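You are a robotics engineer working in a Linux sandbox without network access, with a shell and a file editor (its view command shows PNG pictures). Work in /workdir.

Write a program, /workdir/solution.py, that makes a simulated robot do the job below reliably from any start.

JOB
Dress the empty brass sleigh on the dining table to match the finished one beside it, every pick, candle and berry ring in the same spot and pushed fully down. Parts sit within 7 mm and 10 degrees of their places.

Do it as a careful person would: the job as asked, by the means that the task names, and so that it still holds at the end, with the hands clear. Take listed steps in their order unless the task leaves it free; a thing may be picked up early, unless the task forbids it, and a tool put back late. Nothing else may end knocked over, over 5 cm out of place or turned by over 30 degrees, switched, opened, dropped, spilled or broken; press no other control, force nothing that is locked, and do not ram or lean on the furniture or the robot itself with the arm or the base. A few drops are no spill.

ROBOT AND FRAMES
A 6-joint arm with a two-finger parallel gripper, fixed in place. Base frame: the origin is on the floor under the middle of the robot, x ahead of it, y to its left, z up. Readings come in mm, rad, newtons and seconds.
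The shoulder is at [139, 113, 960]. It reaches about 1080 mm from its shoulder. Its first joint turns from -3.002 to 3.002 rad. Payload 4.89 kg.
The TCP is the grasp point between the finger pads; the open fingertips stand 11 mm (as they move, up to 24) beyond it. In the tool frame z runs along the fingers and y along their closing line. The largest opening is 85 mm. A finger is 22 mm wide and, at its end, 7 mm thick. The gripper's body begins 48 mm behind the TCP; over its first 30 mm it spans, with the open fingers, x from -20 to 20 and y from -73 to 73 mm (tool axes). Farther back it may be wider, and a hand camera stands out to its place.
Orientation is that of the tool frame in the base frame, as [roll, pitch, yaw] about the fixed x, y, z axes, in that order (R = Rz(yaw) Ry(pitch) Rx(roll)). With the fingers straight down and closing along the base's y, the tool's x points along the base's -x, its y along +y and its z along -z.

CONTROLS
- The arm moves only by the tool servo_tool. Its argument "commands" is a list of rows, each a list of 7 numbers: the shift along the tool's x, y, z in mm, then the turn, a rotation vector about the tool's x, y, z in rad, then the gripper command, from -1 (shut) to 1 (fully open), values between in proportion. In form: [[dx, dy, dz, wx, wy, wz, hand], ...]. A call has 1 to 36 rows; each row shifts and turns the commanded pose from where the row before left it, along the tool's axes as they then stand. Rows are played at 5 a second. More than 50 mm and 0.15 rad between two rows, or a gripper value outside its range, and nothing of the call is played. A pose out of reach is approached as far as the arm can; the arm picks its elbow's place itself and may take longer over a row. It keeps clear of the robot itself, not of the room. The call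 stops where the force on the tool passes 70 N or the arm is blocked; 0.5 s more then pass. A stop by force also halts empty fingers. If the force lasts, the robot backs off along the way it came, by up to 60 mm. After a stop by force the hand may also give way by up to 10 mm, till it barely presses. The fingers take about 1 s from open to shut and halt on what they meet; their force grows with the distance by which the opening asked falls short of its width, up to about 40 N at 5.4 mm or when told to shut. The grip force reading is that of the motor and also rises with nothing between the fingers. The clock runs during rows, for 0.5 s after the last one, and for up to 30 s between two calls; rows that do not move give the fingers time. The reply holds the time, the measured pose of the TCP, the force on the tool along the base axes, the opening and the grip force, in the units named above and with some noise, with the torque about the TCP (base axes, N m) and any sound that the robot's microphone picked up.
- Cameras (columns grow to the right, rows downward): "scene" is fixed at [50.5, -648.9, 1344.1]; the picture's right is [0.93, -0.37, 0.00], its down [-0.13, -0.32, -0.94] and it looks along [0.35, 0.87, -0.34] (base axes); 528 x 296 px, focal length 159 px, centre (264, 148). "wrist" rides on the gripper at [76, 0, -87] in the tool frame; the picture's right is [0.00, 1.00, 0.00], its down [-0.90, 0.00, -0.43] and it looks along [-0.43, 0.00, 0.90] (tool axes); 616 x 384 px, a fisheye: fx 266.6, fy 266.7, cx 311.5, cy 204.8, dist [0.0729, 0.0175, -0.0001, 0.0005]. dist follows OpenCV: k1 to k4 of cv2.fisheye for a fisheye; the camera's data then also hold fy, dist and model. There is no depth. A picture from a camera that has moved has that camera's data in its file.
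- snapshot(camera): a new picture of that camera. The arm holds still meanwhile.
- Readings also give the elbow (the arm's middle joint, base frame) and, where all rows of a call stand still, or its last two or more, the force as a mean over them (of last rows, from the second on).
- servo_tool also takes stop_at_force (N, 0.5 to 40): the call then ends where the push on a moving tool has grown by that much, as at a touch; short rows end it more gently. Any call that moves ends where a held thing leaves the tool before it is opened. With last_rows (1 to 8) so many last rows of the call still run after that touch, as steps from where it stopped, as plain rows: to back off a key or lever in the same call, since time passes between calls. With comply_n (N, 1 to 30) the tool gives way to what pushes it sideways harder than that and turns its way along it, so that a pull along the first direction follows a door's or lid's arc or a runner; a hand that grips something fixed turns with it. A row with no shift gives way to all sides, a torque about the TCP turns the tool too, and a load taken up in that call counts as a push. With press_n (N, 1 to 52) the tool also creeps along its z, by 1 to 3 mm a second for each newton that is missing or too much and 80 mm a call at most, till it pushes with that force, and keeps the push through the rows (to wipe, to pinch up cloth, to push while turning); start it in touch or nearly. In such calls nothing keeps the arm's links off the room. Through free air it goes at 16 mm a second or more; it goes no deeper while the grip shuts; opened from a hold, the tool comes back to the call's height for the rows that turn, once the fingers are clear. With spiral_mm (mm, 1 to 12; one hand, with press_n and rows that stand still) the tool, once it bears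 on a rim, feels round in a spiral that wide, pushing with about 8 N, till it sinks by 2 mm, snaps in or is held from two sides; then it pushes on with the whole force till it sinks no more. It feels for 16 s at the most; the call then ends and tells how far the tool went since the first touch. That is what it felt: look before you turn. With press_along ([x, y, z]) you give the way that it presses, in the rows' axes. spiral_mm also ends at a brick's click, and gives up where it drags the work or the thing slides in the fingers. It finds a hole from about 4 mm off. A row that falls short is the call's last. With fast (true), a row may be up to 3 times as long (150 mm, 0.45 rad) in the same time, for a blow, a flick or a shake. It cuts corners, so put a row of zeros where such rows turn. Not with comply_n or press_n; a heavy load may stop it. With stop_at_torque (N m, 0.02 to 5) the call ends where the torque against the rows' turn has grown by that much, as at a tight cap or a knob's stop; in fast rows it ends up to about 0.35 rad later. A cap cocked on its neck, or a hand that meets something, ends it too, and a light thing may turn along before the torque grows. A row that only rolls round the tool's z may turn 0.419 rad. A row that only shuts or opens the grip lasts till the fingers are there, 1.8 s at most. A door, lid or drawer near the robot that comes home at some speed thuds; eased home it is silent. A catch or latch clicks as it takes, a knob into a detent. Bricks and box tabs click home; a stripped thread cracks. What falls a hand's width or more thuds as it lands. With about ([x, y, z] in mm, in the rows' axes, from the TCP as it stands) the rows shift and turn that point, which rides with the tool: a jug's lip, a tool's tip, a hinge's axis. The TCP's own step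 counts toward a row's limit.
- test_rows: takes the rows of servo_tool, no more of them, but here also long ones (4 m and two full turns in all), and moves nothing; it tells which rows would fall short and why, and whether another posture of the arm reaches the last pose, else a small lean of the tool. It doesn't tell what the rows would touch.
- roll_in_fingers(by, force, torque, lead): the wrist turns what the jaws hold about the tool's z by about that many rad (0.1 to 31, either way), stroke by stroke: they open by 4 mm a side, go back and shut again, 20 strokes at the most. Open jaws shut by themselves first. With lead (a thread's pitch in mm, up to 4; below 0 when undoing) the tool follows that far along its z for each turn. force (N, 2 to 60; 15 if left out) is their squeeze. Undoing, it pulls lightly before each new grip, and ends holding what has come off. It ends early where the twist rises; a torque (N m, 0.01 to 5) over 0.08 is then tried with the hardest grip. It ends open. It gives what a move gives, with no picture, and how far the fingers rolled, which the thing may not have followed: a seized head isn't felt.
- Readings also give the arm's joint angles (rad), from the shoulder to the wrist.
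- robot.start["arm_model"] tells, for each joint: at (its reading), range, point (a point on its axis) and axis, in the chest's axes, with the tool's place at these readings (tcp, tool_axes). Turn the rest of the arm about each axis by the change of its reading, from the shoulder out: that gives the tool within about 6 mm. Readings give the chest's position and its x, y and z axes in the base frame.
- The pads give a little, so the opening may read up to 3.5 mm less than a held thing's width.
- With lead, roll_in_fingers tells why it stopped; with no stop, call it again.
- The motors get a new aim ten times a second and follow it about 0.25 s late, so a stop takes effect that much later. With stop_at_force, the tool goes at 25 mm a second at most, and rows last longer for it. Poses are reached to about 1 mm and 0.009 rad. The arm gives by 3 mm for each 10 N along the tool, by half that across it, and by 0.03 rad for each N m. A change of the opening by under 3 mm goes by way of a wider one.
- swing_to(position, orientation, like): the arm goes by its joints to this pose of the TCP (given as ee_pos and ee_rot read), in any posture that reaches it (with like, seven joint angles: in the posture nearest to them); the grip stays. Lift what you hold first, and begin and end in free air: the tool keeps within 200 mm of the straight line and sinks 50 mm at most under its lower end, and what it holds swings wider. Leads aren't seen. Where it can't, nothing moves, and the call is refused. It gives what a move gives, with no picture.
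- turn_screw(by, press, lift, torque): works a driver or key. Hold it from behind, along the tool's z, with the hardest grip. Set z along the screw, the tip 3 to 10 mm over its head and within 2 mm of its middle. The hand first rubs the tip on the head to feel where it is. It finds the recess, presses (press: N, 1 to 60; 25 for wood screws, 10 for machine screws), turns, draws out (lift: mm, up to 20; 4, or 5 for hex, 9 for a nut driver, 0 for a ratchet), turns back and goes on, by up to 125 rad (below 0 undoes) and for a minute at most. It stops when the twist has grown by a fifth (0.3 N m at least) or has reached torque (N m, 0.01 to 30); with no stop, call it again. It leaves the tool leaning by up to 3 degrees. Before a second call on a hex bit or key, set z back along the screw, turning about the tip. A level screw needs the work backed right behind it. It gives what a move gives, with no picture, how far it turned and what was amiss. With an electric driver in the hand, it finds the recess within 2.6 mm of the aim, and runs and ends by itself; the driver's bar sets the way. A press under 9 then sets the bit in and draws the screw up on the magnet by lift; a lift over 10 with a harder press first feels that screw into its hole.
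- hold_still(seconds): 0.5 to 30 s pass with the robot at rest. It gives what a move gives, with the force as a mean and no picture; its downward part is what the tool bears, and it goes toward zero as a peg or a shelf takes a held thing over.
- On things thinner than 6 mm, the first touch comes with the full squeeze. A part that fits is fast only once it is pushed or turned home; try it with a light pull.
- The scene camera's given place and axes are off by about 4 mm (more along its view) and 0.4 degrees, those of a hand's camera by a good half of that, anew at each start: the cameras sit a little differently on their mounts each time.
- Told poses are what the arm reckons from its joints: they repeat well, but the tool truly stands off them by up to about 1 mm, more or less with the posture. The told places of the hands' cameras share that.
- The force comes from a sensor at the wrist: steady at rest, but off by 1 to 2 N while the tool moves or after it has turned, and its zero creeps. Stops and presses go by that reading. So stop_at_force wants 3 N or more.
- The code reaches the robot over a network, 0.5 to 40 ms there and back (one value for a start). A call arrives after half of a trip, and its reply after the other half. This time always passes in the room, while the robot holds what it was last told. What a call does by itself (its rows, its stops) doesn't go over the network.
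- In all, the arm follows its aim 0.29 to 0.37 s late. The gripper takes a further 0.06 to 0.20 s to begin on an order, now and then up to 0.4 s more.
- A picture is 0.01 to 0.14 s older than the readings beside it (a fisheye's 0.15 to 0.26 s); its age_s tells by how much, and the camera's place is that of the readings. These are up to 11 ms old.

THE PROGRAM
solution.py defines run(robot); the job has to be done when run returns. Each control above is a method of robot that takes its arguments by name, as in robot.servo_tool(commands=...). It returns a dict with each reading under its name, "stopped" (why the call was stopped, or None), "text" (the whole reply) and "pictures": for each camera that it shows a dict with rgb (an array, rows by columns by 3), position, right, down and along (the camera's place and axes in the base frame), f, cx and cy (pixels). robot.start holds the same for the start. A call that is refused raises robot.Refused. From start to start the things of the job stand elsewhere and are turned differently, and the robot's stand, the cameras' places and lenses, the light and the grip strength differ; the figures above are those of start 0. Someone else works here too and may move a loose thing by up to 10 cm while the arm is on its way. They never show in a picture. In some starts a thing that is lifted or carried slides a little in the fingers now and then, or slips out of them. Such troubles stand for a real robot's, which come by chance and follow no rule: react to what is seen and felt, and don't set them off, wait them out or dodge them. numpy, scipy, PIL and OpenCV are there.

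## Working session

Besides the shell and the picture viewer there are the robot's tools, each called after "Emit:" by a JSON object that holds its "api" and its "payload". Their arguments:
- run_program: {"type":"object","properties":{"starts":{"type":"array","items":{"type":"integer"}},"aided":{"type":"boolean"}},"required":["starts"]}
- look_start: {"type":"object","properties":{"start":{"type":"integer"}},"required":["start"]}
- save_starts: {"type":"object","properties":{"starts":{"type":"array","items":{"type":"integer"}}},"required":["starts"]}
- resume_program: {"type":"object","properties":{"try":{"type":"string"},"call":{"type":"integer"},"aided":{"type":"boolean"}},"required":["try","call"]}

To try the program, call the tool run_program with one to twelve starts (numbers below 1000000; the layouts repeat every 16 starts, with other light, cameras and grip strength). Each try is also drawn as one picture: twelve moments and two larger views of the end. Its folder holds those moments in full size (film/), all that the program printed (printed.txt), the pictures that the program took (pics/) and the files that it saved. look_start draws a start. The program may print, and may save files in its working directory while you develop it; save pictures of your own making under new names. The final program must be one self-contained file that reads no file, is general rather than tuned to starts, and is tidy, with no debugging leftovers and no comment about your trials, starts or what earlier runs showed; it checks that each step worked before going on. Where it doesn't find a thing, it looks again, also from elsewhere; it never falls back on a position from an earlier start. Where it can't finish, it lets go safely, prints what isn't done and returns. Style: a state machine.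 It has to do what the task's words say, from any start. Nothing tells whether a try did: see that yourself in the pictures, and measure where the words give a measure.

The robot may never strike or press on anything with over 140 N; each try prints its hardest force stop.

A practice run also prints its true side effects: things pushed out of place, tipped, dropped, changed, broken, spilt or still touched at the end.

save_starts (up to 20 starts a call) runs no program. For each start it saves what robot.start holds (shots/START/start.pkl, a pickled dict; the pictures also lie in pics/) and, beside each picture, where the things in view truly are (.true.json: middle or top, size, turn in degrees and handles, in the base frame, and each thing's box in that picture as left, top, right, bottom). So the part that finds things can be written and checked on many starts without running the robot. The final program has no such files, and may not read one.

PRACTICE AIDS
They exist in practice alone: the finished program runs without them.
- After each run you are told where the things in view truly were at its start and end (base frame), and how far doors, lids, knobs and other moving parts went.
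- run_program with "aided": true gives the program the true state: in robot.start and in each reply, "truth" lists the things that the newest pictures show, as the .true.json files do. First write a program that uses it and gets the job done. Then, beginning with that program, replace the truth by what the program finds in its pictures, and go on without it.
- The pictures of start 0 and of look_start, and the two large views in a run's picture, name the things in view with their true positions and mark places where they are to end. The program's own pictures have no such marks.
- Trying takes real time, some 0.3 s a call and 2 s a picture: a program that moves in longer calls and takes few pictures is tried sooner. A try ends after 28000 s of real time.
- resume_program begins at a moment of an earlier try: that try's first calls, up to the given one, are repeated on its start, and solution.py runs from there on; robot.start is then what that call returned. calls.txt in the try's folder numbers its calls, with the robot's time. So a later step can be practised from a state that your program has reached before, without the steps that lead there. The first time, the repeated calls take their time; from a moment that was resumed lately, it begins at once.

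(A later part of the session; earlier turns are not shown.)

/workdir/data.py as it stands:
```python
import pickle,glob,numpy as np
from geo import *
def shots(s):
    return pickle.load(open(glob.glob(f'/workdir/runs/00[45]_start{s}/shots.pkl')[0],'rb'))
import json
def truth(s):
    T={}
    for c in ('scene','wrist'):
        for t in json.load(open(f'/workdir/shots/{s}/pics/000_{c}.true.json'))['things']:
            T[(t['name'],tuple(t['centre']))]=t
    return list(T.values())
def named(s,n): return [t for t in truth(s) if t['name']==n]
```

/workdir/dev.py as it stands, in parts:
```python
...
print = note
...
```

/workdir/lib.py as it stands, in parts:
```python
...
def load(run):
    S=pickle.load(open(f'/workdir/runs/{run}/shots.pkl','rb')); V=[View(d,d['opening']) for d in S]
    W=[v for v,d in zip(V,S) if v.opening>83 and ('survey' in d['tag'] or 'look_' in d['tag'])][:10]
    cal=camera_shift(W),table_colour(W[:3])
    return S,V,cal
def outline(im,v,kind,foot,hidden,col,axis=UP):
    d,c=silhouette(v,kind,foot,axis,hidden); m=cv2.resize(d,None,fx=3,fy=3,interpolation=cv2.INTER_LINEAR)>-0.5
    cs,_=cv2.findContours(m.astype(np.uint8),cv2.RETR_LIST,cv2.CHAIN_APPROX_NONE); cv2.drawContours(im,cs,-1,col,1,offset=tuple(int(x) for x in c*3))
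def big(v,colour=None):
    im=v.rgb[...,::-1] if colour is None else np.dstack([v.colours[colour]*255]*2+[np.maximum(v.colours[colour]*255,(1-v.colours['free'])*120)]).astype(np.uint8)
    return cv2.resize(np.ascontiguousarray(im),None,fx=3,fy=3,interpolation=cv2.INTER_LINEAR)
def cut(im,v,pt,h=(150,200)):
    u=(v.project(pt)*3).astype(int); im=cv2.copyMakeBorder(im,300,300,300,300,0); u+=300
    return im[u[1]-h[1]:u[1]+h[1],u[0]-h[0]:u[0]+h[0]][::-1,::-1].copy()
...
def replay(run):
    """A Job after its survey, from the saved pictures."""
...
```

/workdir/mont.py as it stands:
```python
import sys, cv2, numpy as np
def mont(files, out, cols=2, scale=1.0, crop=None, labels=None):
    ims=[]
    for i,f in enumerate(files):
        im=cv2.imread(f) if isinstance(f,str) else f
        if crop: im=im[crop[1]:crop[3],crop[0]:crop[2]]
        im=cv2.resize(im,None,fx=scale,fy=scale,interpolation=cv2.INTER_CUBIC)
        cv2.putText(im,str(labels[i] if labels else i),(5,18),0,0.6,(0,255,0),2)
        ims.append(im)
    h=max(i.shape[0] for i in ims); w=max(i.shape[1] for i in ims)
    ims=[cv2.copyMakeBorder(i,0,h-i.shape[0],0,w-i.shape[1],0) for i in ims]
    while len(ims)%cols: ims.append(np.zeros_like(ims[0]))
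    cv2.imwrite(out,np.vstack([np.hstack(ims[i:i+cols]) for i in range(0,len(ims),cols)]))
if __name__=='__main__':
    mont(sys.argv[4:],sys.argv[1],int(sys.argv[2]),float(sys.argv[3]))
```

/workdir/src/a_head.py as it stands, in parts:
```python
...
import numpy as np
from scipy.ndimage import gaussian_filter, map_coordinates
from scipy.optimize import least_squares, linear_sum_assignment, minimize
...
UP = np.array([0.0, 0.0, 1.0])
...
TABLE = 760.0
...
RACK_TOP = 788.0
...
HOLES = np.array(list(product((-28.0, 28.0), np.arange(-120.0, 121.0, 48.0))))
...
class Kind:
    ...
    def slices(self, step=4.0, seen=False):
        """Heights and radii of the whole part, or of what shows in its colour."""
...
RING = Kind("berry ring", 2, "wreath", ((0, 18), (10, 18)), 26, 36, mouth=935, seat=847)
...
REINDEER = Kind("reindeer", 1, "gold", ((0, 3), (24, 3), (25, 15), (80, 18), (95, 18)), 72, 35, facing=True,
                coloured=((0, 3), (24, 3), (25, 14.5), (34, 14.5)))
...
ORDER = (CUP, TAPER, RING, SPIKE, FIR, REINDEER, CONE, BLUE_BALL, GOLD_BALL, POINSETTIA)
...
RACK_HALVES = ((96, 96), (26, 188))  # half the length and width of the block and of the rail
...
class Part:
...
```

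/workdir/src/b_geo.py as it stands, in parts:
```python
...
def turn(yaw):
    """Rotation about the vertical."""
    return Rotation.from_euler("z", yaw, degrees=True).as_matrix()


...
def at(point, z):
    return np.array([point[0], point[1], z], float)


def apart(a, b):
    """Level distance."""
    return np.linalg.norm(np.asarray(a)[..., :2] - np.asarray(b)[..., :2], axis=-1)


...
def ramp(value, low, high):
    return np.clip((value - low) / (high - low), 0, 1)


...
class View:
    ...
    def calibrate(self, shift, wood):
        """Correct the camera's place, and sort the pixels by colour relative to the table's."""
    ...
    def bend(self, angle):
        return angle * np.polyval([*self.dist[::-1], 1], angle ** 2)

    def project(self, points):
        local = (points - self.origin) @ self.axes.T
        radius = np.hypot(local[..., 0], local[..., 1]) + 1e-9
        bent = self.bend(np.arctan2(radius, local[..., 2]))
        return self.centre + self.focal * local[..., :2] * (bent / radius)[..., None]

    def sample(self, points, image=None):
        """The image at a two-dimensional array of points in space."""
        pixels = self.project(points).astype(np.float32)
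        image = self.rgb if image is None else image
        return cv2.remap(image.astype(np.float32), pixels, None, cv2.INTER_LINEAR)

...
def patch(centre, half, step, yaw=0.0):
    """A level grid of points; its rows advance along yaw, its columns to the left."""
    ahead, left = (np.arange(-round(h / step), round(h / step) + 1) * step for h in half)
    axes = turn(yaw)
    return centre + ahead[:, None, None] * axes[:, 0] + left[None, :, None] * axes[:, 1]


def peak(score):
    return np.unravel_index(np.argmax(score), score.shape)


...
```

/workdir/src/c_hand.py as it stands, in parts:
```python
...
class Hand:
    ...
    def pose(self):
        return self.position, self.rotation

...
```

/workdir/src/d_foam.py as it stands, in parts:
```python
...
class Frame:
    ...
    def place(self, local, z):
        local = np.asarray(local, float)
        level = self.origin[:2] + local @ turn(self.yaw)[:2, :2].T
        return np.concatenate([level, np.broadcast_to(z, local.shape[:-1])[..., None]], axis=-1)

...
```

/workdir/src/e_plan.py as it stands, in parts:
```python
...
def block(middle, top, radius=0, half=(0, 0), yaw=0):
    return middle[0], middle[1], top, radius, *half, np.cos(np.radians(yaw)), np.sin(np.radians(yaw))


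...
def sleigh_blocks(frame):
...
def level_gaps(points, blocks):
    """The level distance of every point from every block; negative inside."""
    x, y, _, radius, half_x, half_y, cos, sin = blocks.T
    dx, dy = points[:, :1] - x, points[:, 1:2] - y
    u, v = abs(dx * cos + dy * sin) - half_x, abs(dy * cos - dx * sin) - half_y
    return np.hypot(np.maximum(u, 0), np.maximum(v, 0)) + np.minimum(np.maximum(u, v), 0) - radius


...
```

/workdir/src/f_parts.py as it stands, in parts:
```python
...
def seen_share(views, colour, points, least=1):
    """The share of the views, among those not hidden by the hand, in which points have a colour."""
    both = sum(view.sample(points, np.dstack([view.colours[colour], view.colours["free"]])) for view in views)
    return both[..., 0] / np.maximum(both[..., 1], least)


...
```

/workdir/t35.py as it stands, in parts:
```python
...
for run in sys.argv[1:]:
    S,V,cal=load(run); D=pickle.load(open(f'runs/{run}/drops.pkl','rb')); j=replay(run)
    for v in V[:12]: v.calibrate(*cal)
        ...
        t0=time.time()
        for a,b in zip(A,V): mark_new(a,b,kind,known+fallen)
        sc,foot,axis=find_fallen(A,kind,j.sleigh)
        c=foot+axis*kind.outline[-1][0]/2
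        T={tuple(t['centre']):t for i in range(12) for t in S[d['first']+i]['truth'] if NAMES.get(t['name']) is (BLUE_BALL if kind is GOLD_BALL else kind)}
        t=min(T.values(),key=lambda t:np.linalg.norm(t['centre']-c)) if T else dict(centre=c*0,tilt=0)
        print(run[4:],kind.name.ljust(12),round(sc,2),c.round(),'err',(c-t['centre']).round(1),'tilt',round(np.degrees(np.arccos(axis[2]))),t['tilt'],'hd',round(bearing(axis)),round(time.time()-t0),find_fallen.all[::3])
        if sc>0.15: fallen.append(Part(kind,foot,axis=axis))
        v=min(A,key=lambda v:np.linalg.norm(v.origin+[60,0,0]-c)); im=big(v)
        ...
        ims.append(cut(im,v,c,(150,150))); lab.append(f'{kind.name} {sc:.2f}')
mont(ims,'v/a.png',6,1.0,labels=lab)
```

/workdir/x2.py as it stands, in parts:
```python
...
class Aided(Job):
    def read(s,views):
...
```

View /workdir/v/a.png

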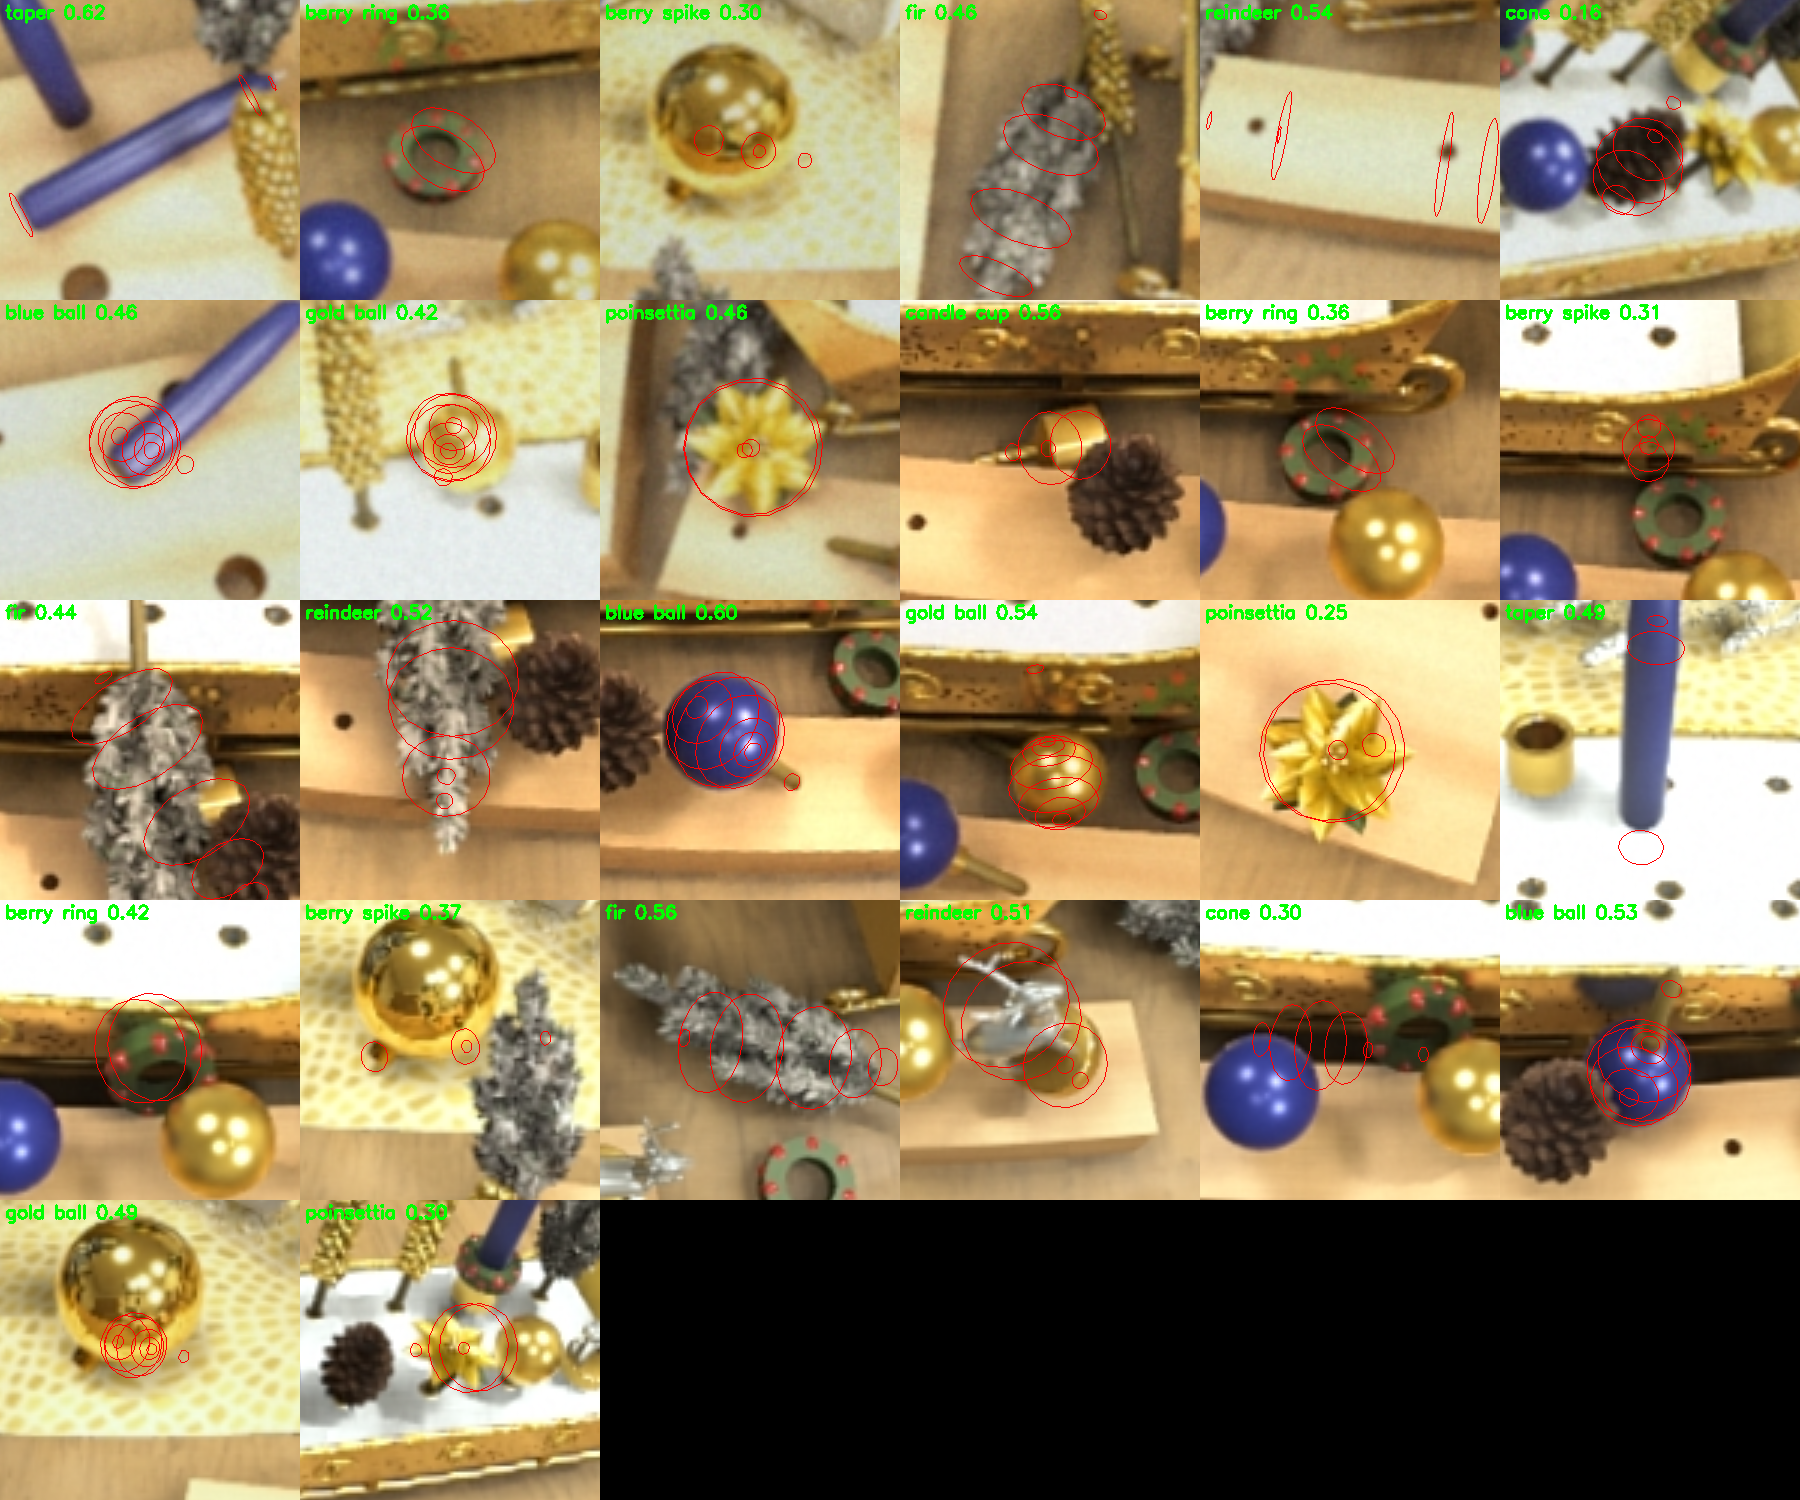

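```bash
cd /workdir && cat > src/g_fallen.py <<'E'
# ---------------------------------------------------------------- seeing a fallen part

def height_map(blocks):
    """A function that gives the top of the blocks, or of the table, under points."""
    corner, tops = np.array([400, -1100]), np.full((800, 1600), TABLE, np.float32)
    for row in blocks:
        reach = int(row[3] + np.hypot(*row[4:6])) + 1
        points = patch(at(row, 0).round(), (reach, reach), 1).reshape(-1, 3)
        cells = np.clip(points[level_gaps(points, row[None])[:, 0] < 0, :2] - corner, 0, np.array(tops.shape) - 1)
        np.maximum.at(tops, tuple(cells.astype(int).T), row[2])
    return lambda points: cv2.remap(tops, np.float32(points[..., 1::-1] - corner[::-1]), None,
                                    cv2.INTER_NEAREST, borderValue=TABLE)


def mark_new(view, old, kind, ground, taken):
    """Add to a view's colours the head and the stem of a part that an older view from there lacks.

    Its "ground" becomes the height at which each line of sight meets something known.
    The parts that were taken since the older view are left out of account.
    """
    rays = view.rays()
    now, then = (np.log(cv2.GaussianBlur(rgb, (0, 0), 0.7) + 10)
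                 for rgb in (np.float32(view.rgb), old.sample(view.origin + 300 * rays)))
    changed = ramp(np.ptp(now - then, axis=-1) + 0.4 * abs(np.mean(now - then, axis=-1)), 0.08, 0.22)
    free = view.colours["free"] * (rays @ view.axes[2] > 0.45)
    for part in taken:
        for level, radius in zip(*part.kind.slices()):
            centre = part.foot + level * part.axis
            size = view.focal[0] * (radius + 3) / np.linalg.norm(centre - view.origin)
            cv2.circle(free, view.project(centre).round().astype(int).tolist(), round(size), 0, -1)
    slopes, meets = rays / np.minimum(rays[..., 2:], -0.1), np.full(free.shape, TABLE, np.float32)
    for z in np.arange(TABLE + 3, 900, 4):
        meets[ground(view.origin + slopes * (z - view.origin[2])) > z] = z
    head = view.colours[kind.colour] + view.colours["silver"] * (kind is REINDEER)
    view.colours.update(head=head * changed * free, stem=view.colours["gold"] * changed * free, free=free, ground=meets)


def axis_frame(heading, pitch):
    """A rotation whose z points toward a heading and so far above the level."""
    return turn(heading) @ Rotation.from_euler("y", 90 - pitch, degrees=True).as_matrix()


def overlap(view, kind, rims):
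    """The pixels of a part, given as its rims, that a view bears out, less those that it speaks against."""
    pixels = view.project(rims)
    low = np.clip(pixels.min(axis=(0, 1)).astype(int), 0, np.array(view.rgb.shape[1::-1]) - 1)
    window = tuple(slice(a, max(a, int(b)) + 2) for a, b in zip(low[::-1], pixels.max(axis=(0, 1))[::-1]))
    head, stem, free, ground = (view.colours[name][window] for name in ("head", "stem", "free", "ground"))
    tops = np.zeros((2, *free.shape), np.float32)
    fine = ((pixels - low) * 16).astype(np.int32)
    for i, (_, radius) in enumerate(kind.outline[1:]):
        cv2.fillConvexPoly(tops[int(radius == 3)], cv2.convexHull(np.concatenate(fine[i:i + 2])),
                           rims[i:i + 2, :, 2].mean() + radius / 2, shift=4)
    on_head, on_stem = tops > ground - 3
    return (head - 0.35 * free)[on_head].sum() + 2 * (stem - 0.25 * free)[on_stem & ~on_head].sum()


def find_fallen(views, kind, ground, sleigh):
    """The best fit of a part in any pose to views that mark_new has seen: its score, foot and axis."""
    grid = patch(at(sleigh.origin + (-70, 30, 0), 0), (180, 510), 5)
    cells = np.array([grid + z * UP for z in np.arange(TABLE, 900, 5)])
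    shares = np.array([seen_share(views, "head", layer, 3) * (layer[..., 2] > ground(layer)) for layer in cells])
    shares = gaussian_filter(shares, 1)
    blobs, _ = label(shares > 0.6 * shares.max())
    spot = cells[blobs == blobs[peak(shares)]].mean(axis=0)
    views = sorted(views, key=lambda v: -v.sample(cells[blobs == blobs[peak(shares)]][None], v.colours["head"]).sum()
                   / np.linalg.norm(v.origin - spot))[:6]
    levels, radii = np.array(kind.outline).T
    around = np.radians(np.arange(0, 360, 30))
    shape = np.dstack([np.outer(radii, np.cos(around)), np.outer(radii, np.sin(around)),
                       np.outer(levels - kind.waist, np.ones(12))])
    area = 2 * np.trapezoid(radii, levels) * sum((v.focal[0] / np.linalg.norm(v.origin - spot)) ** 2 for v in views)

    def misfit(pose):
        rims = pose[:3] + shape @ axis_frame(*pose[3:]).T
        sunk = np.clip(ground(rims) - rims[..., 2], 0, 6).mean() + max(TABLE - rims[..., 2].min(), 0)
        return 0.02 * sunk - sum(overlap(view, kind, rims) for view in views) / area

    guesses = sorted((np.r_[spot, heading, pitch] for pitch in range(-80, 81, 20)
                      for heading in np.arange(0, 360, 15 / np.cos(np.radians(pitch)))), key=misfit)
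    apart_guesses = []
    for guess in guesses:
        if all(axis_frame(*guess[3:])[:, 2] @ axis_frame(*g[3:])[:, 2] < 0.8 for g in apart_guesses):
            apart_guesses.append(guess)
    fits = [minimize(misfit, guess, method="Nelder-Mead",
                     options={"initial_simplex": guess + 8 * np.eye(6, 5), "xatol": 0.3, "fatol": 1e-3})
            for guess in apart_guesses[:6]]
    find_fallen.all = sorted((round(float(-f.fun), 2), int(f.x[3]), int(f.x[4])) for f in fits)[::-1]
    best = min(fits, key=lambda fit: fit.fun)
    axis = axis_frame(*best.x[3:])[:, 2]
    return -best.fun, best.x[:3] - kind.waist * axis, axis


E
python3 - <<'E'
p='src/a_head.py'; s=open(p).read()
s=s.replace("gaussian_filter, map_coordinates","gaussian_filter, label")
open(p,'w').write(s)
p='src/b_geo.py'; s=open(p).read()
s=s.replace('''    def sample(self''','''    def rays(self):
        """The line of sight of every pixel."""
        level = (np.dstack(np.meshgrid(*map(np.arange, self.rgb.shape[1::-1]))) - self.centre) / self.focal
        bent, angles = np.linalg.norm(level, axis=-1) + 1e-9, np.linspace(0, 1.6, 100)
        angle = np.interp(bent, self.bend(angles), angles)
        return np.dstack([level * (np.sin(angle) / bent)[..., None], np.cos(angle)]) @ self.axes

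    def sample(self''')
open(p,'w').write(s)
p='t35.py'; s=open(p).read()
s=s.replace("        for a,b in zip(A,V): mark_new(a,b,kind,known+fallen)\n        sc,foot,axis=find_fallen(A,kind,j.sleigh)",
"""        B=sleigh_blocks(j.sleigh)+sleigh_blocks(j.model)+[block(f.origin,RACK_TOP,half=h,yaw=f.yaw) for (f,_),h in zip(j.racks,RACK_HALVES)]
        ground=height_map(np.array(B))
        for a,b in zip(A,V): mark_new(a,b,kind,ground,j.parts+known+fallen)
        sc,foot,axis=find_fallen(A,kind,ground,j.sleigh)""").replace("find_fallen.all[::3]","find_fallen.all[:3]")
s=s.replace("if sc>0.15: fallen.append(Part(kind,foot,axis=axis))","if np.linalg.norm(c-t['centre'])<25 or kind is RING: fallen.append(Part(kind,foot,axis=axis))")
s=s.replace("'v/a.png'","os.environ.get('OUT','v/a.png')")
open(p,'w').write(s)
E
python3 t35.py 019_start18 019_start1 019_start4
```

```text
start18 taper        0.37 [900. 119. 798.] err [-0.5 -0.1  0.7] tilt 91 90 hd -56 5 [(0.37, 304, 0), (0.37, 304, 0), (0.37, 304, -1)]
start18 berry ring   0.12 [ 834. -244.  773.] err [ 39.  188.8   8.2] tilt 30 0 hd -23 4 [(0.12, 337, 60), (0.12, 154, -54), (0.1, 19, 70)]
start18 berry spike  -0.02 [ 891. -682.  847.] err [ -19.2 -694.2   77.9] tilt 112 90 hd -62 4 [(-0.02, 298, -22), (-0.04, 120, 28), (-0.04, 118, 30)]
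start18 fir          0.37 [885.   6. 781.] err [ 4.3 -0.1  1.8] tilt 90 90 hd 176 5 [(0.37, 176, 0), (0.37, 175, 0), (0.32, 173, 11)]
start18 reindeer     0.19 [791. -21. 799.] err [-143.4  279.7  -36.2] tilt 69 99 hd -110 4 [(0.19, 249, 20), (0.17, 72, 1), (0.16, 72, 16)]
start18 cone         -0.15 [ 896. -632.  840.] err [  83.9 -665.1  816.6] tilt 67 120 hd 122 4 [(-0.15, 300, -39), (-0.15, 128, 31), (-0.15, 122, 23)]
start18 blue ball    0.28 [777. -80. 795.] err [ 0.4  0.6 -1.7] tilt 64 71 hd -109 5 [(0.28, 251, 25), (0.26, 219, -73), (0.26, 157, 52)]
start18 gold ball    0.07 [ 980. -204.  830.] err [ 2.3  2.2 -9.3] tilt 54 86 hd -170 5 [(0.07, 190, 35), (0.06, 232, 50), (0.06, 189, 46)]
start18 poinsettia   0.23 [817. -21. 797.] err [-6.2 -5.8 11.8] tilt 100 41 hd 151 5 [(0.23, 150, -10), (0.11, 238, 11), (0.09, -3, 12)]
start1 candle cup   0.47 [ 699. -320.  775.] err [-1.3 -0.5  1.7] tilt 86 90 hd -76 4 [(0.47, 283, 3), (0.43, 281, 25), (0.42, 187, -63)]
start1 berry ring   0.28 [ 703. -462.  772.] err [-1.8  0.4  7.1] tilt 24 0 hd -28 4 [(0.28, 331, 66), (0.27, 160, -62), (0.23, 60, -42)]
start1 berry spike  0.02 [ 753. -754.  865.] err [ -79.  -600.8   94.8] tilt 121 88 hd -61 4 [(0.02, 302, -32), (0.02, 298, -30), (0.01, 113, 20)]
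start1 fir          0.2 [ 695. -309.  817.] err [2.9 1.4 2. ] tilt 110 113 hd -173 5 [(0.2, 186, -20), (0.19, 7, 6), (0.19, 6, 19)]
start1 reindeer     0.1 [ 811. -210.  858.] err [964.8 896.7 845. ] tilt 106 99 hd -114 5 [(0.1, 284, -47), (0.1, 245, -15), (0.08, 189, 39)]
start1 blue ball    0.47 [ 655. -393.  817.] err [-1.9 -3.5  9.9] tilt 82 45 hd 82 6 [(0.47, 279, -9), (0.47, 276, -27), (0.47, 259, 32)]
start1 gold ball    0.49 [ 711. -432.  809.] err [  0.9 -22.1  35.7] tilt 94 71 hd 101 5 [(0.49, 101, -3), (0.46, 241, -49), (0.46, 191, -34)]
start1 poinsettia   0.35 [ 708. -431.  791.] err [  57.1 -418.7   -5.9] tilt 82 0 hd -94 5 [(0.35, 266, 7), (0.28, 238, -15), (0.24, 216, -19)]
start4 taper        0.36 [ 767. -224.  877.] err [ 0.8 -1.1  0.6] tilt 3 0 hd 147 7 [(0.36, 338, 93), (0.36, 147, 86), (0.35, 336, -85)]
start4 berry ring   0.44 [ 686. -348.  803.] err [ 14.5 162.8  38.2] tilt 81 0 hd -174 5 [(0.44, 185, 8), (0.43, 8, -6), (0.42, 27, -16)]
start4 berry spike  0.0 [ 766. -736.  855.] err [ -42.4 -665.7   86.2] tilt 63 90 hd 116 4 [(-0.0, 303, -28), (-0.0, 303, -28), (0.0, 117, 27)]
start4 fir          0.3 [ 707. -480.  802.] err [ 3.5 36.2 22.2] tilt 112 90 hd -102 5 [(0.3, 257, -22), (0.3, 257, -22), (0.3, 242, 2)]
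start4 reindeer     0.5 [ 711. -491.  792.] err [ 59.7 -83.7 -27.6] tilt 105 39 hd -110 5 [(0.5, 250, -14), (0.5, 244, -1), (0.5, 244, -4)]
start4 cone         0.07 [ 669. -307.  788.] err [ 16.9 -74.4 -15.8] tilt 127 0 hd -17 5 [(0.07, 342, -37), (0.05, 274, -37), (0.04, 6, -31)]
start4 blue ball    0.45 [ 675. -266.  820.] err [-1.  -0.3  1.8] tilt 175 171 hd 176 6 [(0.45, 176, -84), (0.43, 237, -45), (0.43, 235, 2)]
start4 gold ball    0.04 [ 649. -431.  801.] err [301.8 101.7 788.4] tilt 97 71 hd 138 6 [(0.04, 138, -7), (0.04, 119, 4), (0.04, 90, 34)]
start4 poinsettia   -0.32 [ 795. -729.  863.] err [ 145.  -846.    66.2] tilt 98 0 hd -158 5 [(-0.32, 202, -8), (-0.36, 353, 44), (-0.36, 136, -56)]
```

```bash
cd /workdir && cat > t36.py <<'E'
from lib import *
import sys,time
K={k.name:k for k in ORDER}
ims=[];lab=[]
for run,name,c in eval(sys.argv[1]):
    run='019_start%d'%run; c=np.array(c,float)
    S,V,cal=load(run); D=pickle.load(open(f'runs/{run}/drops.pkl','rb')); j=replay(run)
    for v in V[:12]: v.calibrate(*cal)
    d=[d for d in D if d['kind']==name][0]
    kind=K[d['kind']]; A=[V[d['first']+i].calibrate(*cal) for i in range(12)]
    known=[Part(K[p[0]],p[1]) for p in d['parts']]
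    B=sleigh_blocks(j.sleigh)+sleigh_blocks(j.model)+[block(f.origin,RACK_TOP,half=h,yaw=f.yaw) for (f,_),h in zip(j.racks,RACK_HALVES)]
    ground=height_map(np.array(B))
    for i in sorted(range(12),key=lambda i:np.linalg.norm(A[i].origin+[60,0,0]-c))[:4]:
        v=A[i]; mark_new(v,V[i],kind,ground,j.parts+known); C=v.colours
        m=np.dstack([(1-C['free'])*150+(C['ground']>c[2]+10)*100,C['head']*255,C['stem']*255]).astype(np.uint8)
        for im in (big(v),cv2.resize(m,None,fx=3,fy=3)): ims.append(cv2.resize(cut(im,v,c,(180,180)),(220,220),interpolation=cv2.INTER_AREA)); lab.append(i)
mont(ims,'v/a.png',8,1.0,labels=lab)
E
python3 t36.py "[(18,'berry spike',(910,12,769)),(18,'reindeer',(934,-301,835)),(18,'gold ball',(978,-206,839)),(1,'gold ball',(710,-410,773)),(4,'fir',(704,-516,780)),(18,'berry ring',(834,-247,765))]"
```

```text
(no output)
```

View /workdir/v/a.png

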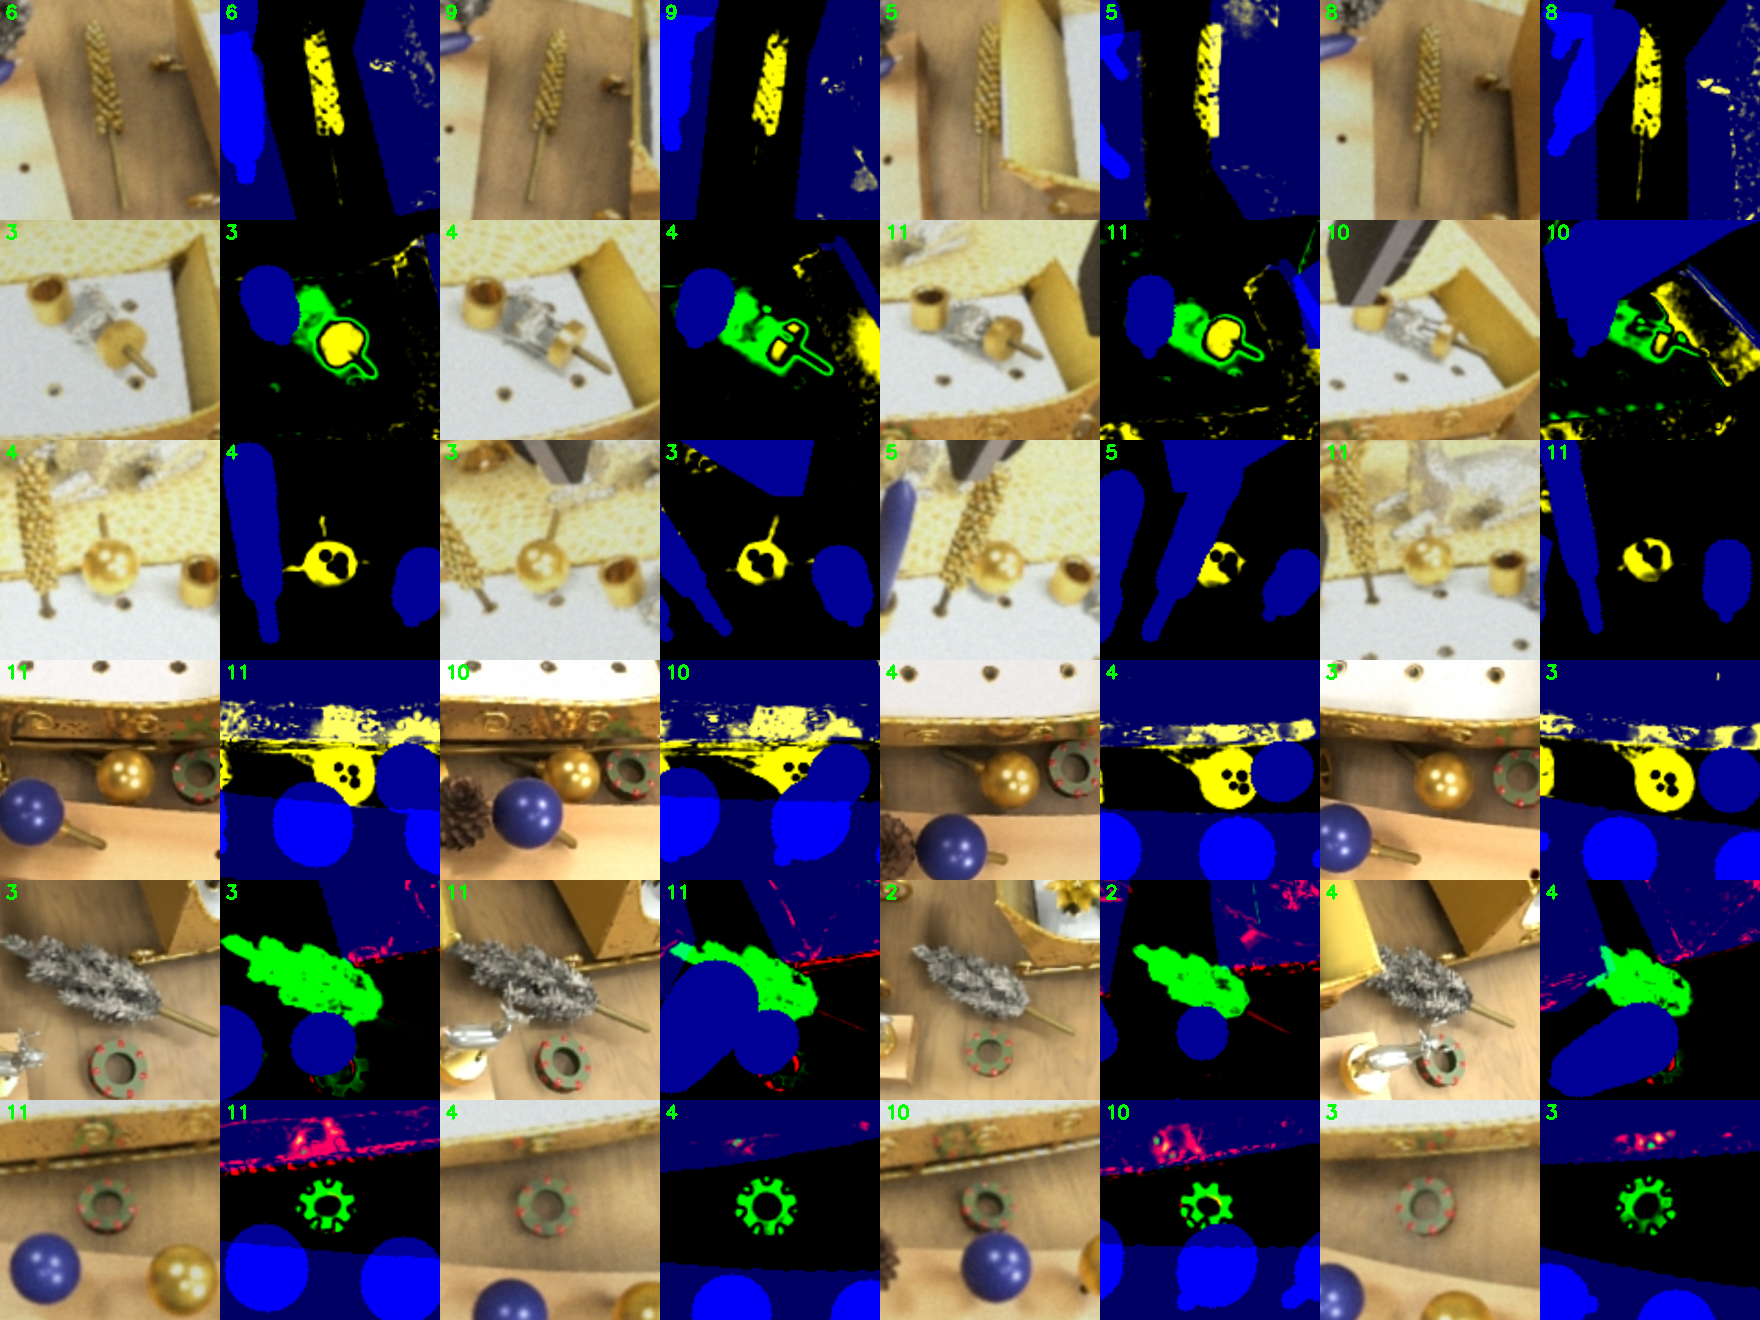

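```bash
cd /workdir && python3 - <<'E'
p='src/g_fallen.py'; s=open(p).read()
a=s.index('    head = view.colours[kind.colour]'); b=s.index('def axis_frame')
s=s[:a]+'''    # The brass mirrors whatever is near it.
    free *= 1 - 0.8 * (meets > TABLE) * cv2.dilate(old.sample(sights, old.colours["gold"]), np.ones((5, 5)))
    head = changed * (view.colours[kind.colour] + view.colours["silver"] * (kind is REINDEER))
    head = np.maximum(head, binary_fill_holes(cv2.morphologyEx(head, cv2.MORPH_CLOSE, np.ones((5, 5))) > 0.5))
    thin = cv2.morphologyEx(abs(now - then).max(axis=-1), cv2.MORPH_TOPHAT, np.ones((11, 11)))
    view.colours.update(head=head * free, stem=ramp(thin, 0.06, 0.2) * (1 - head) * free, free=free, ground=meets)


'''+s[b:]
s=s.replace('''    rays = view.rays()
''','''    rays = view.rays()
    sights = view.origin + 300 * rays
''').replace("old.sample(view.origin + 300 * rays)","old.sample(sights)")
a=s.index('def find_fallen')
s=s[:a]+'''def fit_fallen(views, kind, ground, spot):
    """The best pose for a part whose head is near a spot: its score, foot and axis."""
    levels, radii = np.array(kind.outline).T
    around = np.radians(np.arange(0, 360, 30))
    shape = np.dstack([np.outer(radii, np.cos(around)), np.outer(radii, np.sin(around)),
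                       np.outer(levels - kind.waist, np.ones(12))])
    area = 2 * np.trapezoid(radii, levels) * sum((v.focal[0] / np.linalg.norm(v.origin - spot)) ** 2 for v in views)

    def misfit(pose):
        rims = pose[:3] + shape @ axis_frame(*pose[3:]).T
        sunk = np.clip(ground(rims) - rims[..., 2], 0, 4).mean() + max(TABLE - rims[..., 2].min(), 0)
        return 0.02 * sunk - sum(overlap(view, kind, rims) for view in views) / area

    guesses = []
    for guess in sorted((np.r_[spot, heading, pitch] for pitch in range(-80, 81, 20)
                         for heading in np.arange(0, 360, 15 / np.cos(np.radians(pitch)))), key=misfit):
        if all(axis_frame(*guess[3:])[:, 2] @ axis_frame(*other[3:])[:, 2] < 0.8 for other in guesses):
            guesses.append(guess)

    def polish(guess):
        options = {"initial_simplex": guess + 8 * np.eye(6, 5), "xatol": 0.3, "fatol": 1e-3}
        return minimize(misfit, guess, method="Nelder-Mead", options=options).x

    best = min(map(polish, guesses[:6]), key=misfit)
    best = min(map(polish, (best, best * (1, 1, 1, 1, -1) + (0, 0, 0, 180, 0))), key=misfit)
    axis = axis_frame(*best[3:])[:, 2]
    return -misfit(best), best[:3] - kind.waist * axis, axis


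def find_fallen(views, kind, ground, sleigh):
    """The best fit of a part anywhere in views that mark_new has seen: its score, foot and axis."""
    grid = patch(at(sleigh.origin + (-70, 30, 0), 0), (180, 510), 5)
    cells = np.array([grid + z * UP for z in np.arange(TABLE, 900, 5)])
    shares = np.array([seen_share(views, "head", layer, 3) * (layer[..., 2] > ground(layer)) for layer in cells])
    shares, fits = gaussian_filter(shares, 1.3), [(0, None, None)]
    while shares.max() > 0.25 and len(fits) < 4:
        blobs, _ = label(shares > 0.7 * shares.max())
        blob = cells[blobs == blobs[peak(shares)]]
        spot = blob.mean(axis=0)
        best_placed = sorted(views, key=lambda v: -v.sample(blob[None, :999], v.colours["head"]).sum()
                             / np.linalg.norm(v.origin - spot))
        fits.append(fit_fallen(best_placed[:6], kind, ground, spot))
        shares[:, apart(grid, spot) < 40] = 0
    find_fallen.all = [round(float(f[0]), 2) for f in fits[1:]]
    return max(fits, key=lambda fit: fit[0])


'''
open(p,'w').write(s)
p='src/a_head.py'; s=open(p).read()
s=s.replace("import gaussian_filter, label","import binary_fill_holes, gaussian_filter, label")
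open(p,'w').write(s)
p='t35.py'; s=open(p).read()
s=s.replace("j.parts+known+fallen","j.parts+known+fallen+[Part(k,j.model.place(HOLES[h],k.seat)) for k,h in j.plan]")
s=s.replace("        c=foot+axis","        if foot is None: print(run[4:],kind.name,'none',find_fallen.all); continue\n        c=foot+axis")
open(p,'w').write(s)
E
(OUT=v/b.png python3 t35.py 019_start4 > v/b.txt &  python3 t35.py 019_start18 019_start1; wait; cat v/b.txt); python3 -c "
import cv2,numpy as np
cv2.imwrite('v/a.png',np.vstack([cv2.imread('v/a.png'),cv2.imread('v/b.png')]))"
```

```text
start18 taper        0.44 [900. 118. 798.] err [ 0.1 -0.8  1.1] tilt 91 90 hd -56 12 [0.39, 0.42, 0.44]
start18 berry ring   1.09 [ 835. -246.  767.] err [ 39.7 187.3   2.1] tilt 174 0 hd 128 6 [1.09]
start18 berry spike  0.47 [909.  14. 770.] err [-1.3  2.   0.7] tilt 85 90 hd 5 9 [0.41, 0.09, 0.47]
start18 fir          0.35 [884.   7. 781.] err [2.6 0.5 1.7] tilt 86 90 hd 175 10 [0.29, 0.35, 0.25]
start18 reindeer     0.34 [ 944. -281.  835.] err [ 9.6 20.2  0.1] tilt 86 99 hd -131 9 [0.34, 0.24, 0.2]
start18 cone none [-0.07]
start18 blue ball    0.4 [777. -80. 797.] err [-0.3  1.5 -0.2] tilt 70 71 hd -107 10 [0.24, 0.4, 0.21]
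start18 gold ball    0.31 [1067.  226.  804.] err [289.8 306.5   7. ] tilt 147 71 hd 94 11 [0.12, 0.16, 0.31]
start18 poinsettia   0.25 [825.   1. 803.] err [ 1.9 16.  17.8] tilt 82 41 hd -126 6 [0.25, 0.08]
start1 candle cup   0.53 [ 704. -317.  773.] err [ 3.6  1.7 -0.2] tilt 66 90 hd -98 6 [0.52, 0.53, 0.42]
start1 berry ring   1.34 [ 704. -461.  772.] err [-1.5  0.9  6.9] tilt 23 0 hd -70 4 [1.34]
start1 berry spike  0.36 [861.  97. 848.] err [134.8  -5.2  13.1] tilt 106 1 hd -8 6 [0.36, 0.34, 0.27]
start1 fir          0.45 [ 693. -309.  816.] err [1.4 0.7 0.9] tilt 113 113 hd -177 9 [0.38, 0.45, 0.38]
start1 reindeer     0.33 [927. 107. 819.] err [1081.  1214.2  806.2] tilt 82 99 hd -175 7 [0.33, 0.11, 0.22]
start1 blue ball    0.53 [ 649. -364.  819.] err [-8.3 25.1 11.9] tilt 88 45 hd -58 9 [0.53, 0.18, 0.28]
start1 gold ball    0.49 [ 689. -403.  793.] err [-21.    6.8  19.9] tilt 88 71 hd -56 8 [0.49, 0.44, 0.25]
start1 poinsettia   0.25 [ 685. -400.  796.] err [  34.  -387.9   -1.3] tilt 87 0 hd -57 6 [0.25, 0.17, 0.18]
start4 taper        0.6 [ 768. -227.  878.] err [ 2.1 -3.9  1.7] tilt 6 0 hd 131 10 [0.42, 0.05, 0.6]
start4 berry ring   0.64 [ 685. -348.  805.] err [ 13.6 163.   39.7] tilt 80 0 hd -167 7 [0.64]
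start4 berry spike  0.31 [805. -71. 775.] err [-3.5 -0.7  6.4] tilt 81 90 hd -10 9 [0.24, 0.23, 0.31]
start4 fir          0.5 [ 701. -520.  781.] err [-3.1 -4.3  1.3] tilt 92 90 hd 60 11 [0.42, 0.5, 0.24]
start4 reindeer     0.23 [937. 169. 802.] err [286.1 575.7 -18.2] tilt 78 39 hd -174 10 [0.07, 0.23, 0.06]
start4 cone         0.15 [ 687. -307.  800.] err [ 35.3 -74.1  -4.3] tilt 172 0 hd -95 8 [0.15, 0.13, 0.13]
start4 blue ball    0.76 [ 672. -249.  805.] err [ -4.1  16.8 -12.6] tilt 87 171 hd -82 10 [0.49, 0.76, 0.06]
start4 gold ball    0.37 [ 635. -403.  796.] err [287.5 130.5 783.3] tilt 78 71 hd -82 9 [0.32, 0.37, 0.2]
start4 poinsettia   0.08 [926. 181. 814.] err [276.3  64.2  17.3] tilt 152 0 hd -116 5 [0.08]
```

```bash
cd /workdir && cat src/g_fallen.py && cat t35.py
```

```text
# ---------------------------------------------------------------- seeing a fallen part

def height_map(blocks):
    """A function that gives the top of the blocks, or of the table, under points."""
    corner, tops = np.array([400, -1100]), np.full((800, 1600), TABLE, np.float32)
    for row in blocks:
        reach = int(row[3] + np.hypot(*row[4:6])) + 1
        points = patch(at(row, 0).round(), (reach, reach), 1).reshape(-1, 3)
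        cells = np.clip(points[level_gaps(points, row[None])[:, 0] < 0, :2] - corner, 0, np.array(tops.shape) - 1)
        np.maximum.at(tops, tuple(cells.astype(int).T), row[2])
    return lambda points: cv2.remap(tops, np.float32(points[..., 1::-1] - corner[::-1]), None,
                                    cv2.INTER_NEAREST, borderValue=TABLE)


def mark_new(view, old, kind, ground, taken):
    """Add to a view's colours the head and the stem of a part that an older view from there lacks.

    Its "ground" becomes the height at which each line of sight meets something known.
    The parts that were taken since the older view are left out of account.
    """
    rays = view.rays()
    sights = view.origin + 300 * rays
    now, then = (np.log(cv2.GaussianBlur(rgb, (0, 0), 0.7) + 10)
                 for rgb in (np.float32(view.rgb), old.sample(sights)))
    changed = ramp(np.ptp(now - then, axis=-1) + 0.4 * abs(np.mean(now - then, axis=-1)), 0.08, 0.22)
    free = view.colours["free"] * (rays @ view.axes[2] > 0.45)
    for part in taken:
        for level, radius in zip(*part.kind.slices()):
            centre = part.foot + level * part.axis
            size = view.focal[0] * (radius + 3) / np.linalg.norm(centre - view.origin)
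            cv2.circle(free, view.project(centre).round().astype(int).tolist(), round(size), 0, -1)
    slopes, meets = rays / np.minimum(rays[..., 2:], -0.1), np.full(free.shape, TABLE, np.float32)
    for z in np.arange(TABLE + 3, 900, 4):
        meets[ground(view.origin + slopes * (z - view.origin[2])) > z] = z
    # The brass mirrors whatever is near it.
    free *= 1 - 0.8 * (meets > TABLE) * cv2.dilate(old.sample(sights, old.colours["gold"]), np.ones((5, 5)))
    head = changed * (view.colours[kind.colour] + view.colours["silver"] * (kind is REINDEER))
    head = np.maximum(head, binary_fill_holes(cv2.morphologyEx(head, cv2.MORPH_CLOSE, np.ones((5, 5))) > 0.5))
    thin = cv2.morphologyEx(abs(now - then).max(axis=-1), cv2.MORPH_TOPHAT, np.ones((11, 11)))
    view.colours.update(head=head * free, stem=ramp(thin, 0.06, 0.2) * (1 - head) * free, free=free, ground=meets)


def axis_frame(heading, pitch):
    """A rotation whose z points toward a heading and so far above the level."""
    return turn(heading) @ Rotation.from_euler("y", 90 - pitch, degrees=True).as_matrix()


def overlap(view, kind, rims):
    """The pixels of a part, given as its rims, that a view bears out, less those that it speaks against."""
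    pixels = view.project(rims)
    low = np.clip(pixels.min(axis=(0, 1)).astype(int), 0, np.array(view.rgb.shape[1::-1]) - 1)
    window = tuple(slice(a, max(a, int(b)) + 2) for a, b in zip(low[::-1], pixels.max(axis=(0, 1))[::-1]))
    head, stem, free, ground = (view.colours[name][window] for name in ("head", "stem", "free", "ground"))
    tops = np.zeros((2, *free.shape), np.float32)
    fine = ((pixels - low) * 16).astype(np.int32)
    for i, (_, radius) in enumerate(kind.outline[1:]):
        cv2.fillConvexPoly(tops[int(radius == 3)], cv2.convexHull(np.concatenate(fine[i:i + 2])),
                           rims[i:i + 2, :, 2].mean() + radius / 2, shift=4)
    on_head, on_stem = tops > ground - 3
    return (head - 0.35 * free)[on_head].sum() + 2 * (stem - 0.25 * free)[on_stem & ~on_head].sum()


def fit_fallen(views, kind, ground, spot):
    """The best pose for a part whose head is near a spot: its score, foot and axis."""
    levels, radii = np.array(kind.outline).T
    around = np.radians(np.arange(0, 360, 30))
    shape = np.dstack([np.outer(radii, np.cos(around)), np.outer(radii, np.sin(around)),
                       np.outer(levels - kind.waist, np.ones(12))])
    area = 2 * np.trapezoid(radii, levels) * sum((v.focal[0] / np.linalg.norm(v.origin - spot)) ** 2 for v in views)

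    def misfit(pose):
        rims = pose[:3] + shape @ axis_frame(*pose[3:]).T
        sunk = np.clip(ground(rims) - rims[..., 2], 0, 4).mean() + max(TABLE - rims[..., 2].min(), 0)
        return 0.02 * sunk - sum(overlap(view, kind, rims) for view in views) / area

    guesses = []
    for guess in sorted((np.r_[spot, heading, pitch] for pitch in range(-80, 81, 20)
                         for heading in np.arange(0, 360, 15 / np.cos(np.radians(pitch)))), key=misfit):
        if all(axis_frame(*guess[3:])[:, 2] @ axis_frame(*other[3:])[:, 2] < 0.8 for other in guesses):
            guesses.append(guess)

    def polish(guess):
        options = {"initial_simplex": guess + 8 * np.eye(6, 5), "xatol": 0.3, "fatol": 1e-3}
        return minimize(misfit, guess, method="Nelder-Mead", options=options).x

    best = min(map(polish, guesses[:6]), key=misfit)
    best = min(map(polish, (best, best * (1, 1, 1, 1, -1) + (0, 0, 0, 180, 0))), key=misfit)
    axis = axis_frame(*best[3:])[:, 2]
    return -misfit(best), best[:3] - kind.waist * axis, axis


def find_fallen(views, kind, ground, sleigh):
    """The best fit of a part anywhere in views that mark_new has seen: its score, foot and axis."""
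    grid = patch(at(sleigh.origin + (-70, 30, 0), 0), (180, 510), 5)
    cells = np.array([grid + z * UP for z in np.arange(TABLE, 900, 5)])
    shares = np.array([seen_share(views, "head", layer, 3) * (layer[..., 2] > ground(layer)) for layer in cells])
    shares, fits = gaussian_filter(shares, 1.3), [(0, None, None)]
    while shares.max() > 0.25 and len(fits) < 4:
        blobs, _ = label(shares > 0.7 * shares.max())
        blob = cells[blobs == blobs[peak(shares)]]
        spot = blob.mean(axis=0)
        best_placed = sorted(views, key=lambda v: -v.sample(blob[None, :999], v.colours["head"]).sum()
                             / np.linalg.norm(v.origin - spot))
        fits.append(fit_fallen(best_placed[:6], kind, ground, spot))
        shares[:, apart(grid, spot) < 40] = 0
    find_fallen.all = [round(float(f[0]), 2) for f in fits[1:]]
    return max(fits, key=lambda fit: fit[0])


from lib import *
import sys,time
K={k.name:k for k in ORDER}
ims=[];lab=[]
for run in sys.argv[1:]:
    S,V,cal=load(run); D=pickle.load(open(f'runs/{run}/drops.pkl','rb')); j=replay(run)
    for v in V[:12]: v.calibrate(*cal)
    fallen=[]
    for d in D:
        kind=K[d['kind']]; A=[V[d['first']+i].calibrate(*cal) for i in range(12)]
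        known=[Part(K[p[0]],p[1]) for p in d['parts']]
        t0=time.time()
        B=sleigh_blocks(j.sleigh)+sleigh_blocks(j.model)+[block(f.origin,RACK_TOP,half=h,yaw=f.yaw) for (f,_),h in zip(j.racks,RACK_HALVES)]
        ground=height_map(np.array(B))
        for a,b in zip(A,V): mark_new(a,b,kind,ground,j.parts+known+fallen+[Part(k,j.model.place(HOLES[h],k.seat)) for k,h in j.plan])
        sc,foot,axis=find_fallen(A,kind,ground,j.sleigh)
        if foot is None: print(run[4:],kind.name,'none',find_fallen.all); continue
        c=foot+axis*kind.outline[-1][0]/2
        T={tuple(t['centre']):t for i in range(12) for t in S[d['first']+i]['truth'] if NAMES.get(t['name']) is (BLUE_BALL if kind is GOLD_BALL else kind)}
        t=min(T.values(),key=lambda t:np.linalg.norm(t['centre']-c)) if T else dict(centre=c*0,tilt=0)
        print(run[4:],kind.name.ljust(12),round(sc,2),c.round(),'err',(c-t['centre']).round(1),'tilt',round(np.degrees(np.arccos(axis[2]))),t['tilt'],'hd',round(bearing(axis)),round(time.time()-t0),find_fallen.all[:3])
        if np.linalg.norm(c-t['centre'])<25 or kind is RING: fallen.append(Part(kind,foot,axis=axis))
        v=min(A,key=lambda v:np.linalg.norm(v.origin+[60,0,0]-c)); im=big(v)
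        for h,r in kind.outline:
            ring=foot+h*axis+r*np.array([turn(a)[:,0] for a in range(0,360,20)])@axis_frame(bearing(axis),np.degrees(np.arcsin(axis[2]))).T
            cv2.polylines(im,[(v.project(ring)*3+1).astype(np.int32)],True,(0,0,255),1)
        ims.append(cut(im,v,c,(150,150))); lab.append(f'{kind.name} {sc:.2f}')
mont(ims,os.environ.get('OUT','v/a.png'),6,1.0,labels=lab)
```

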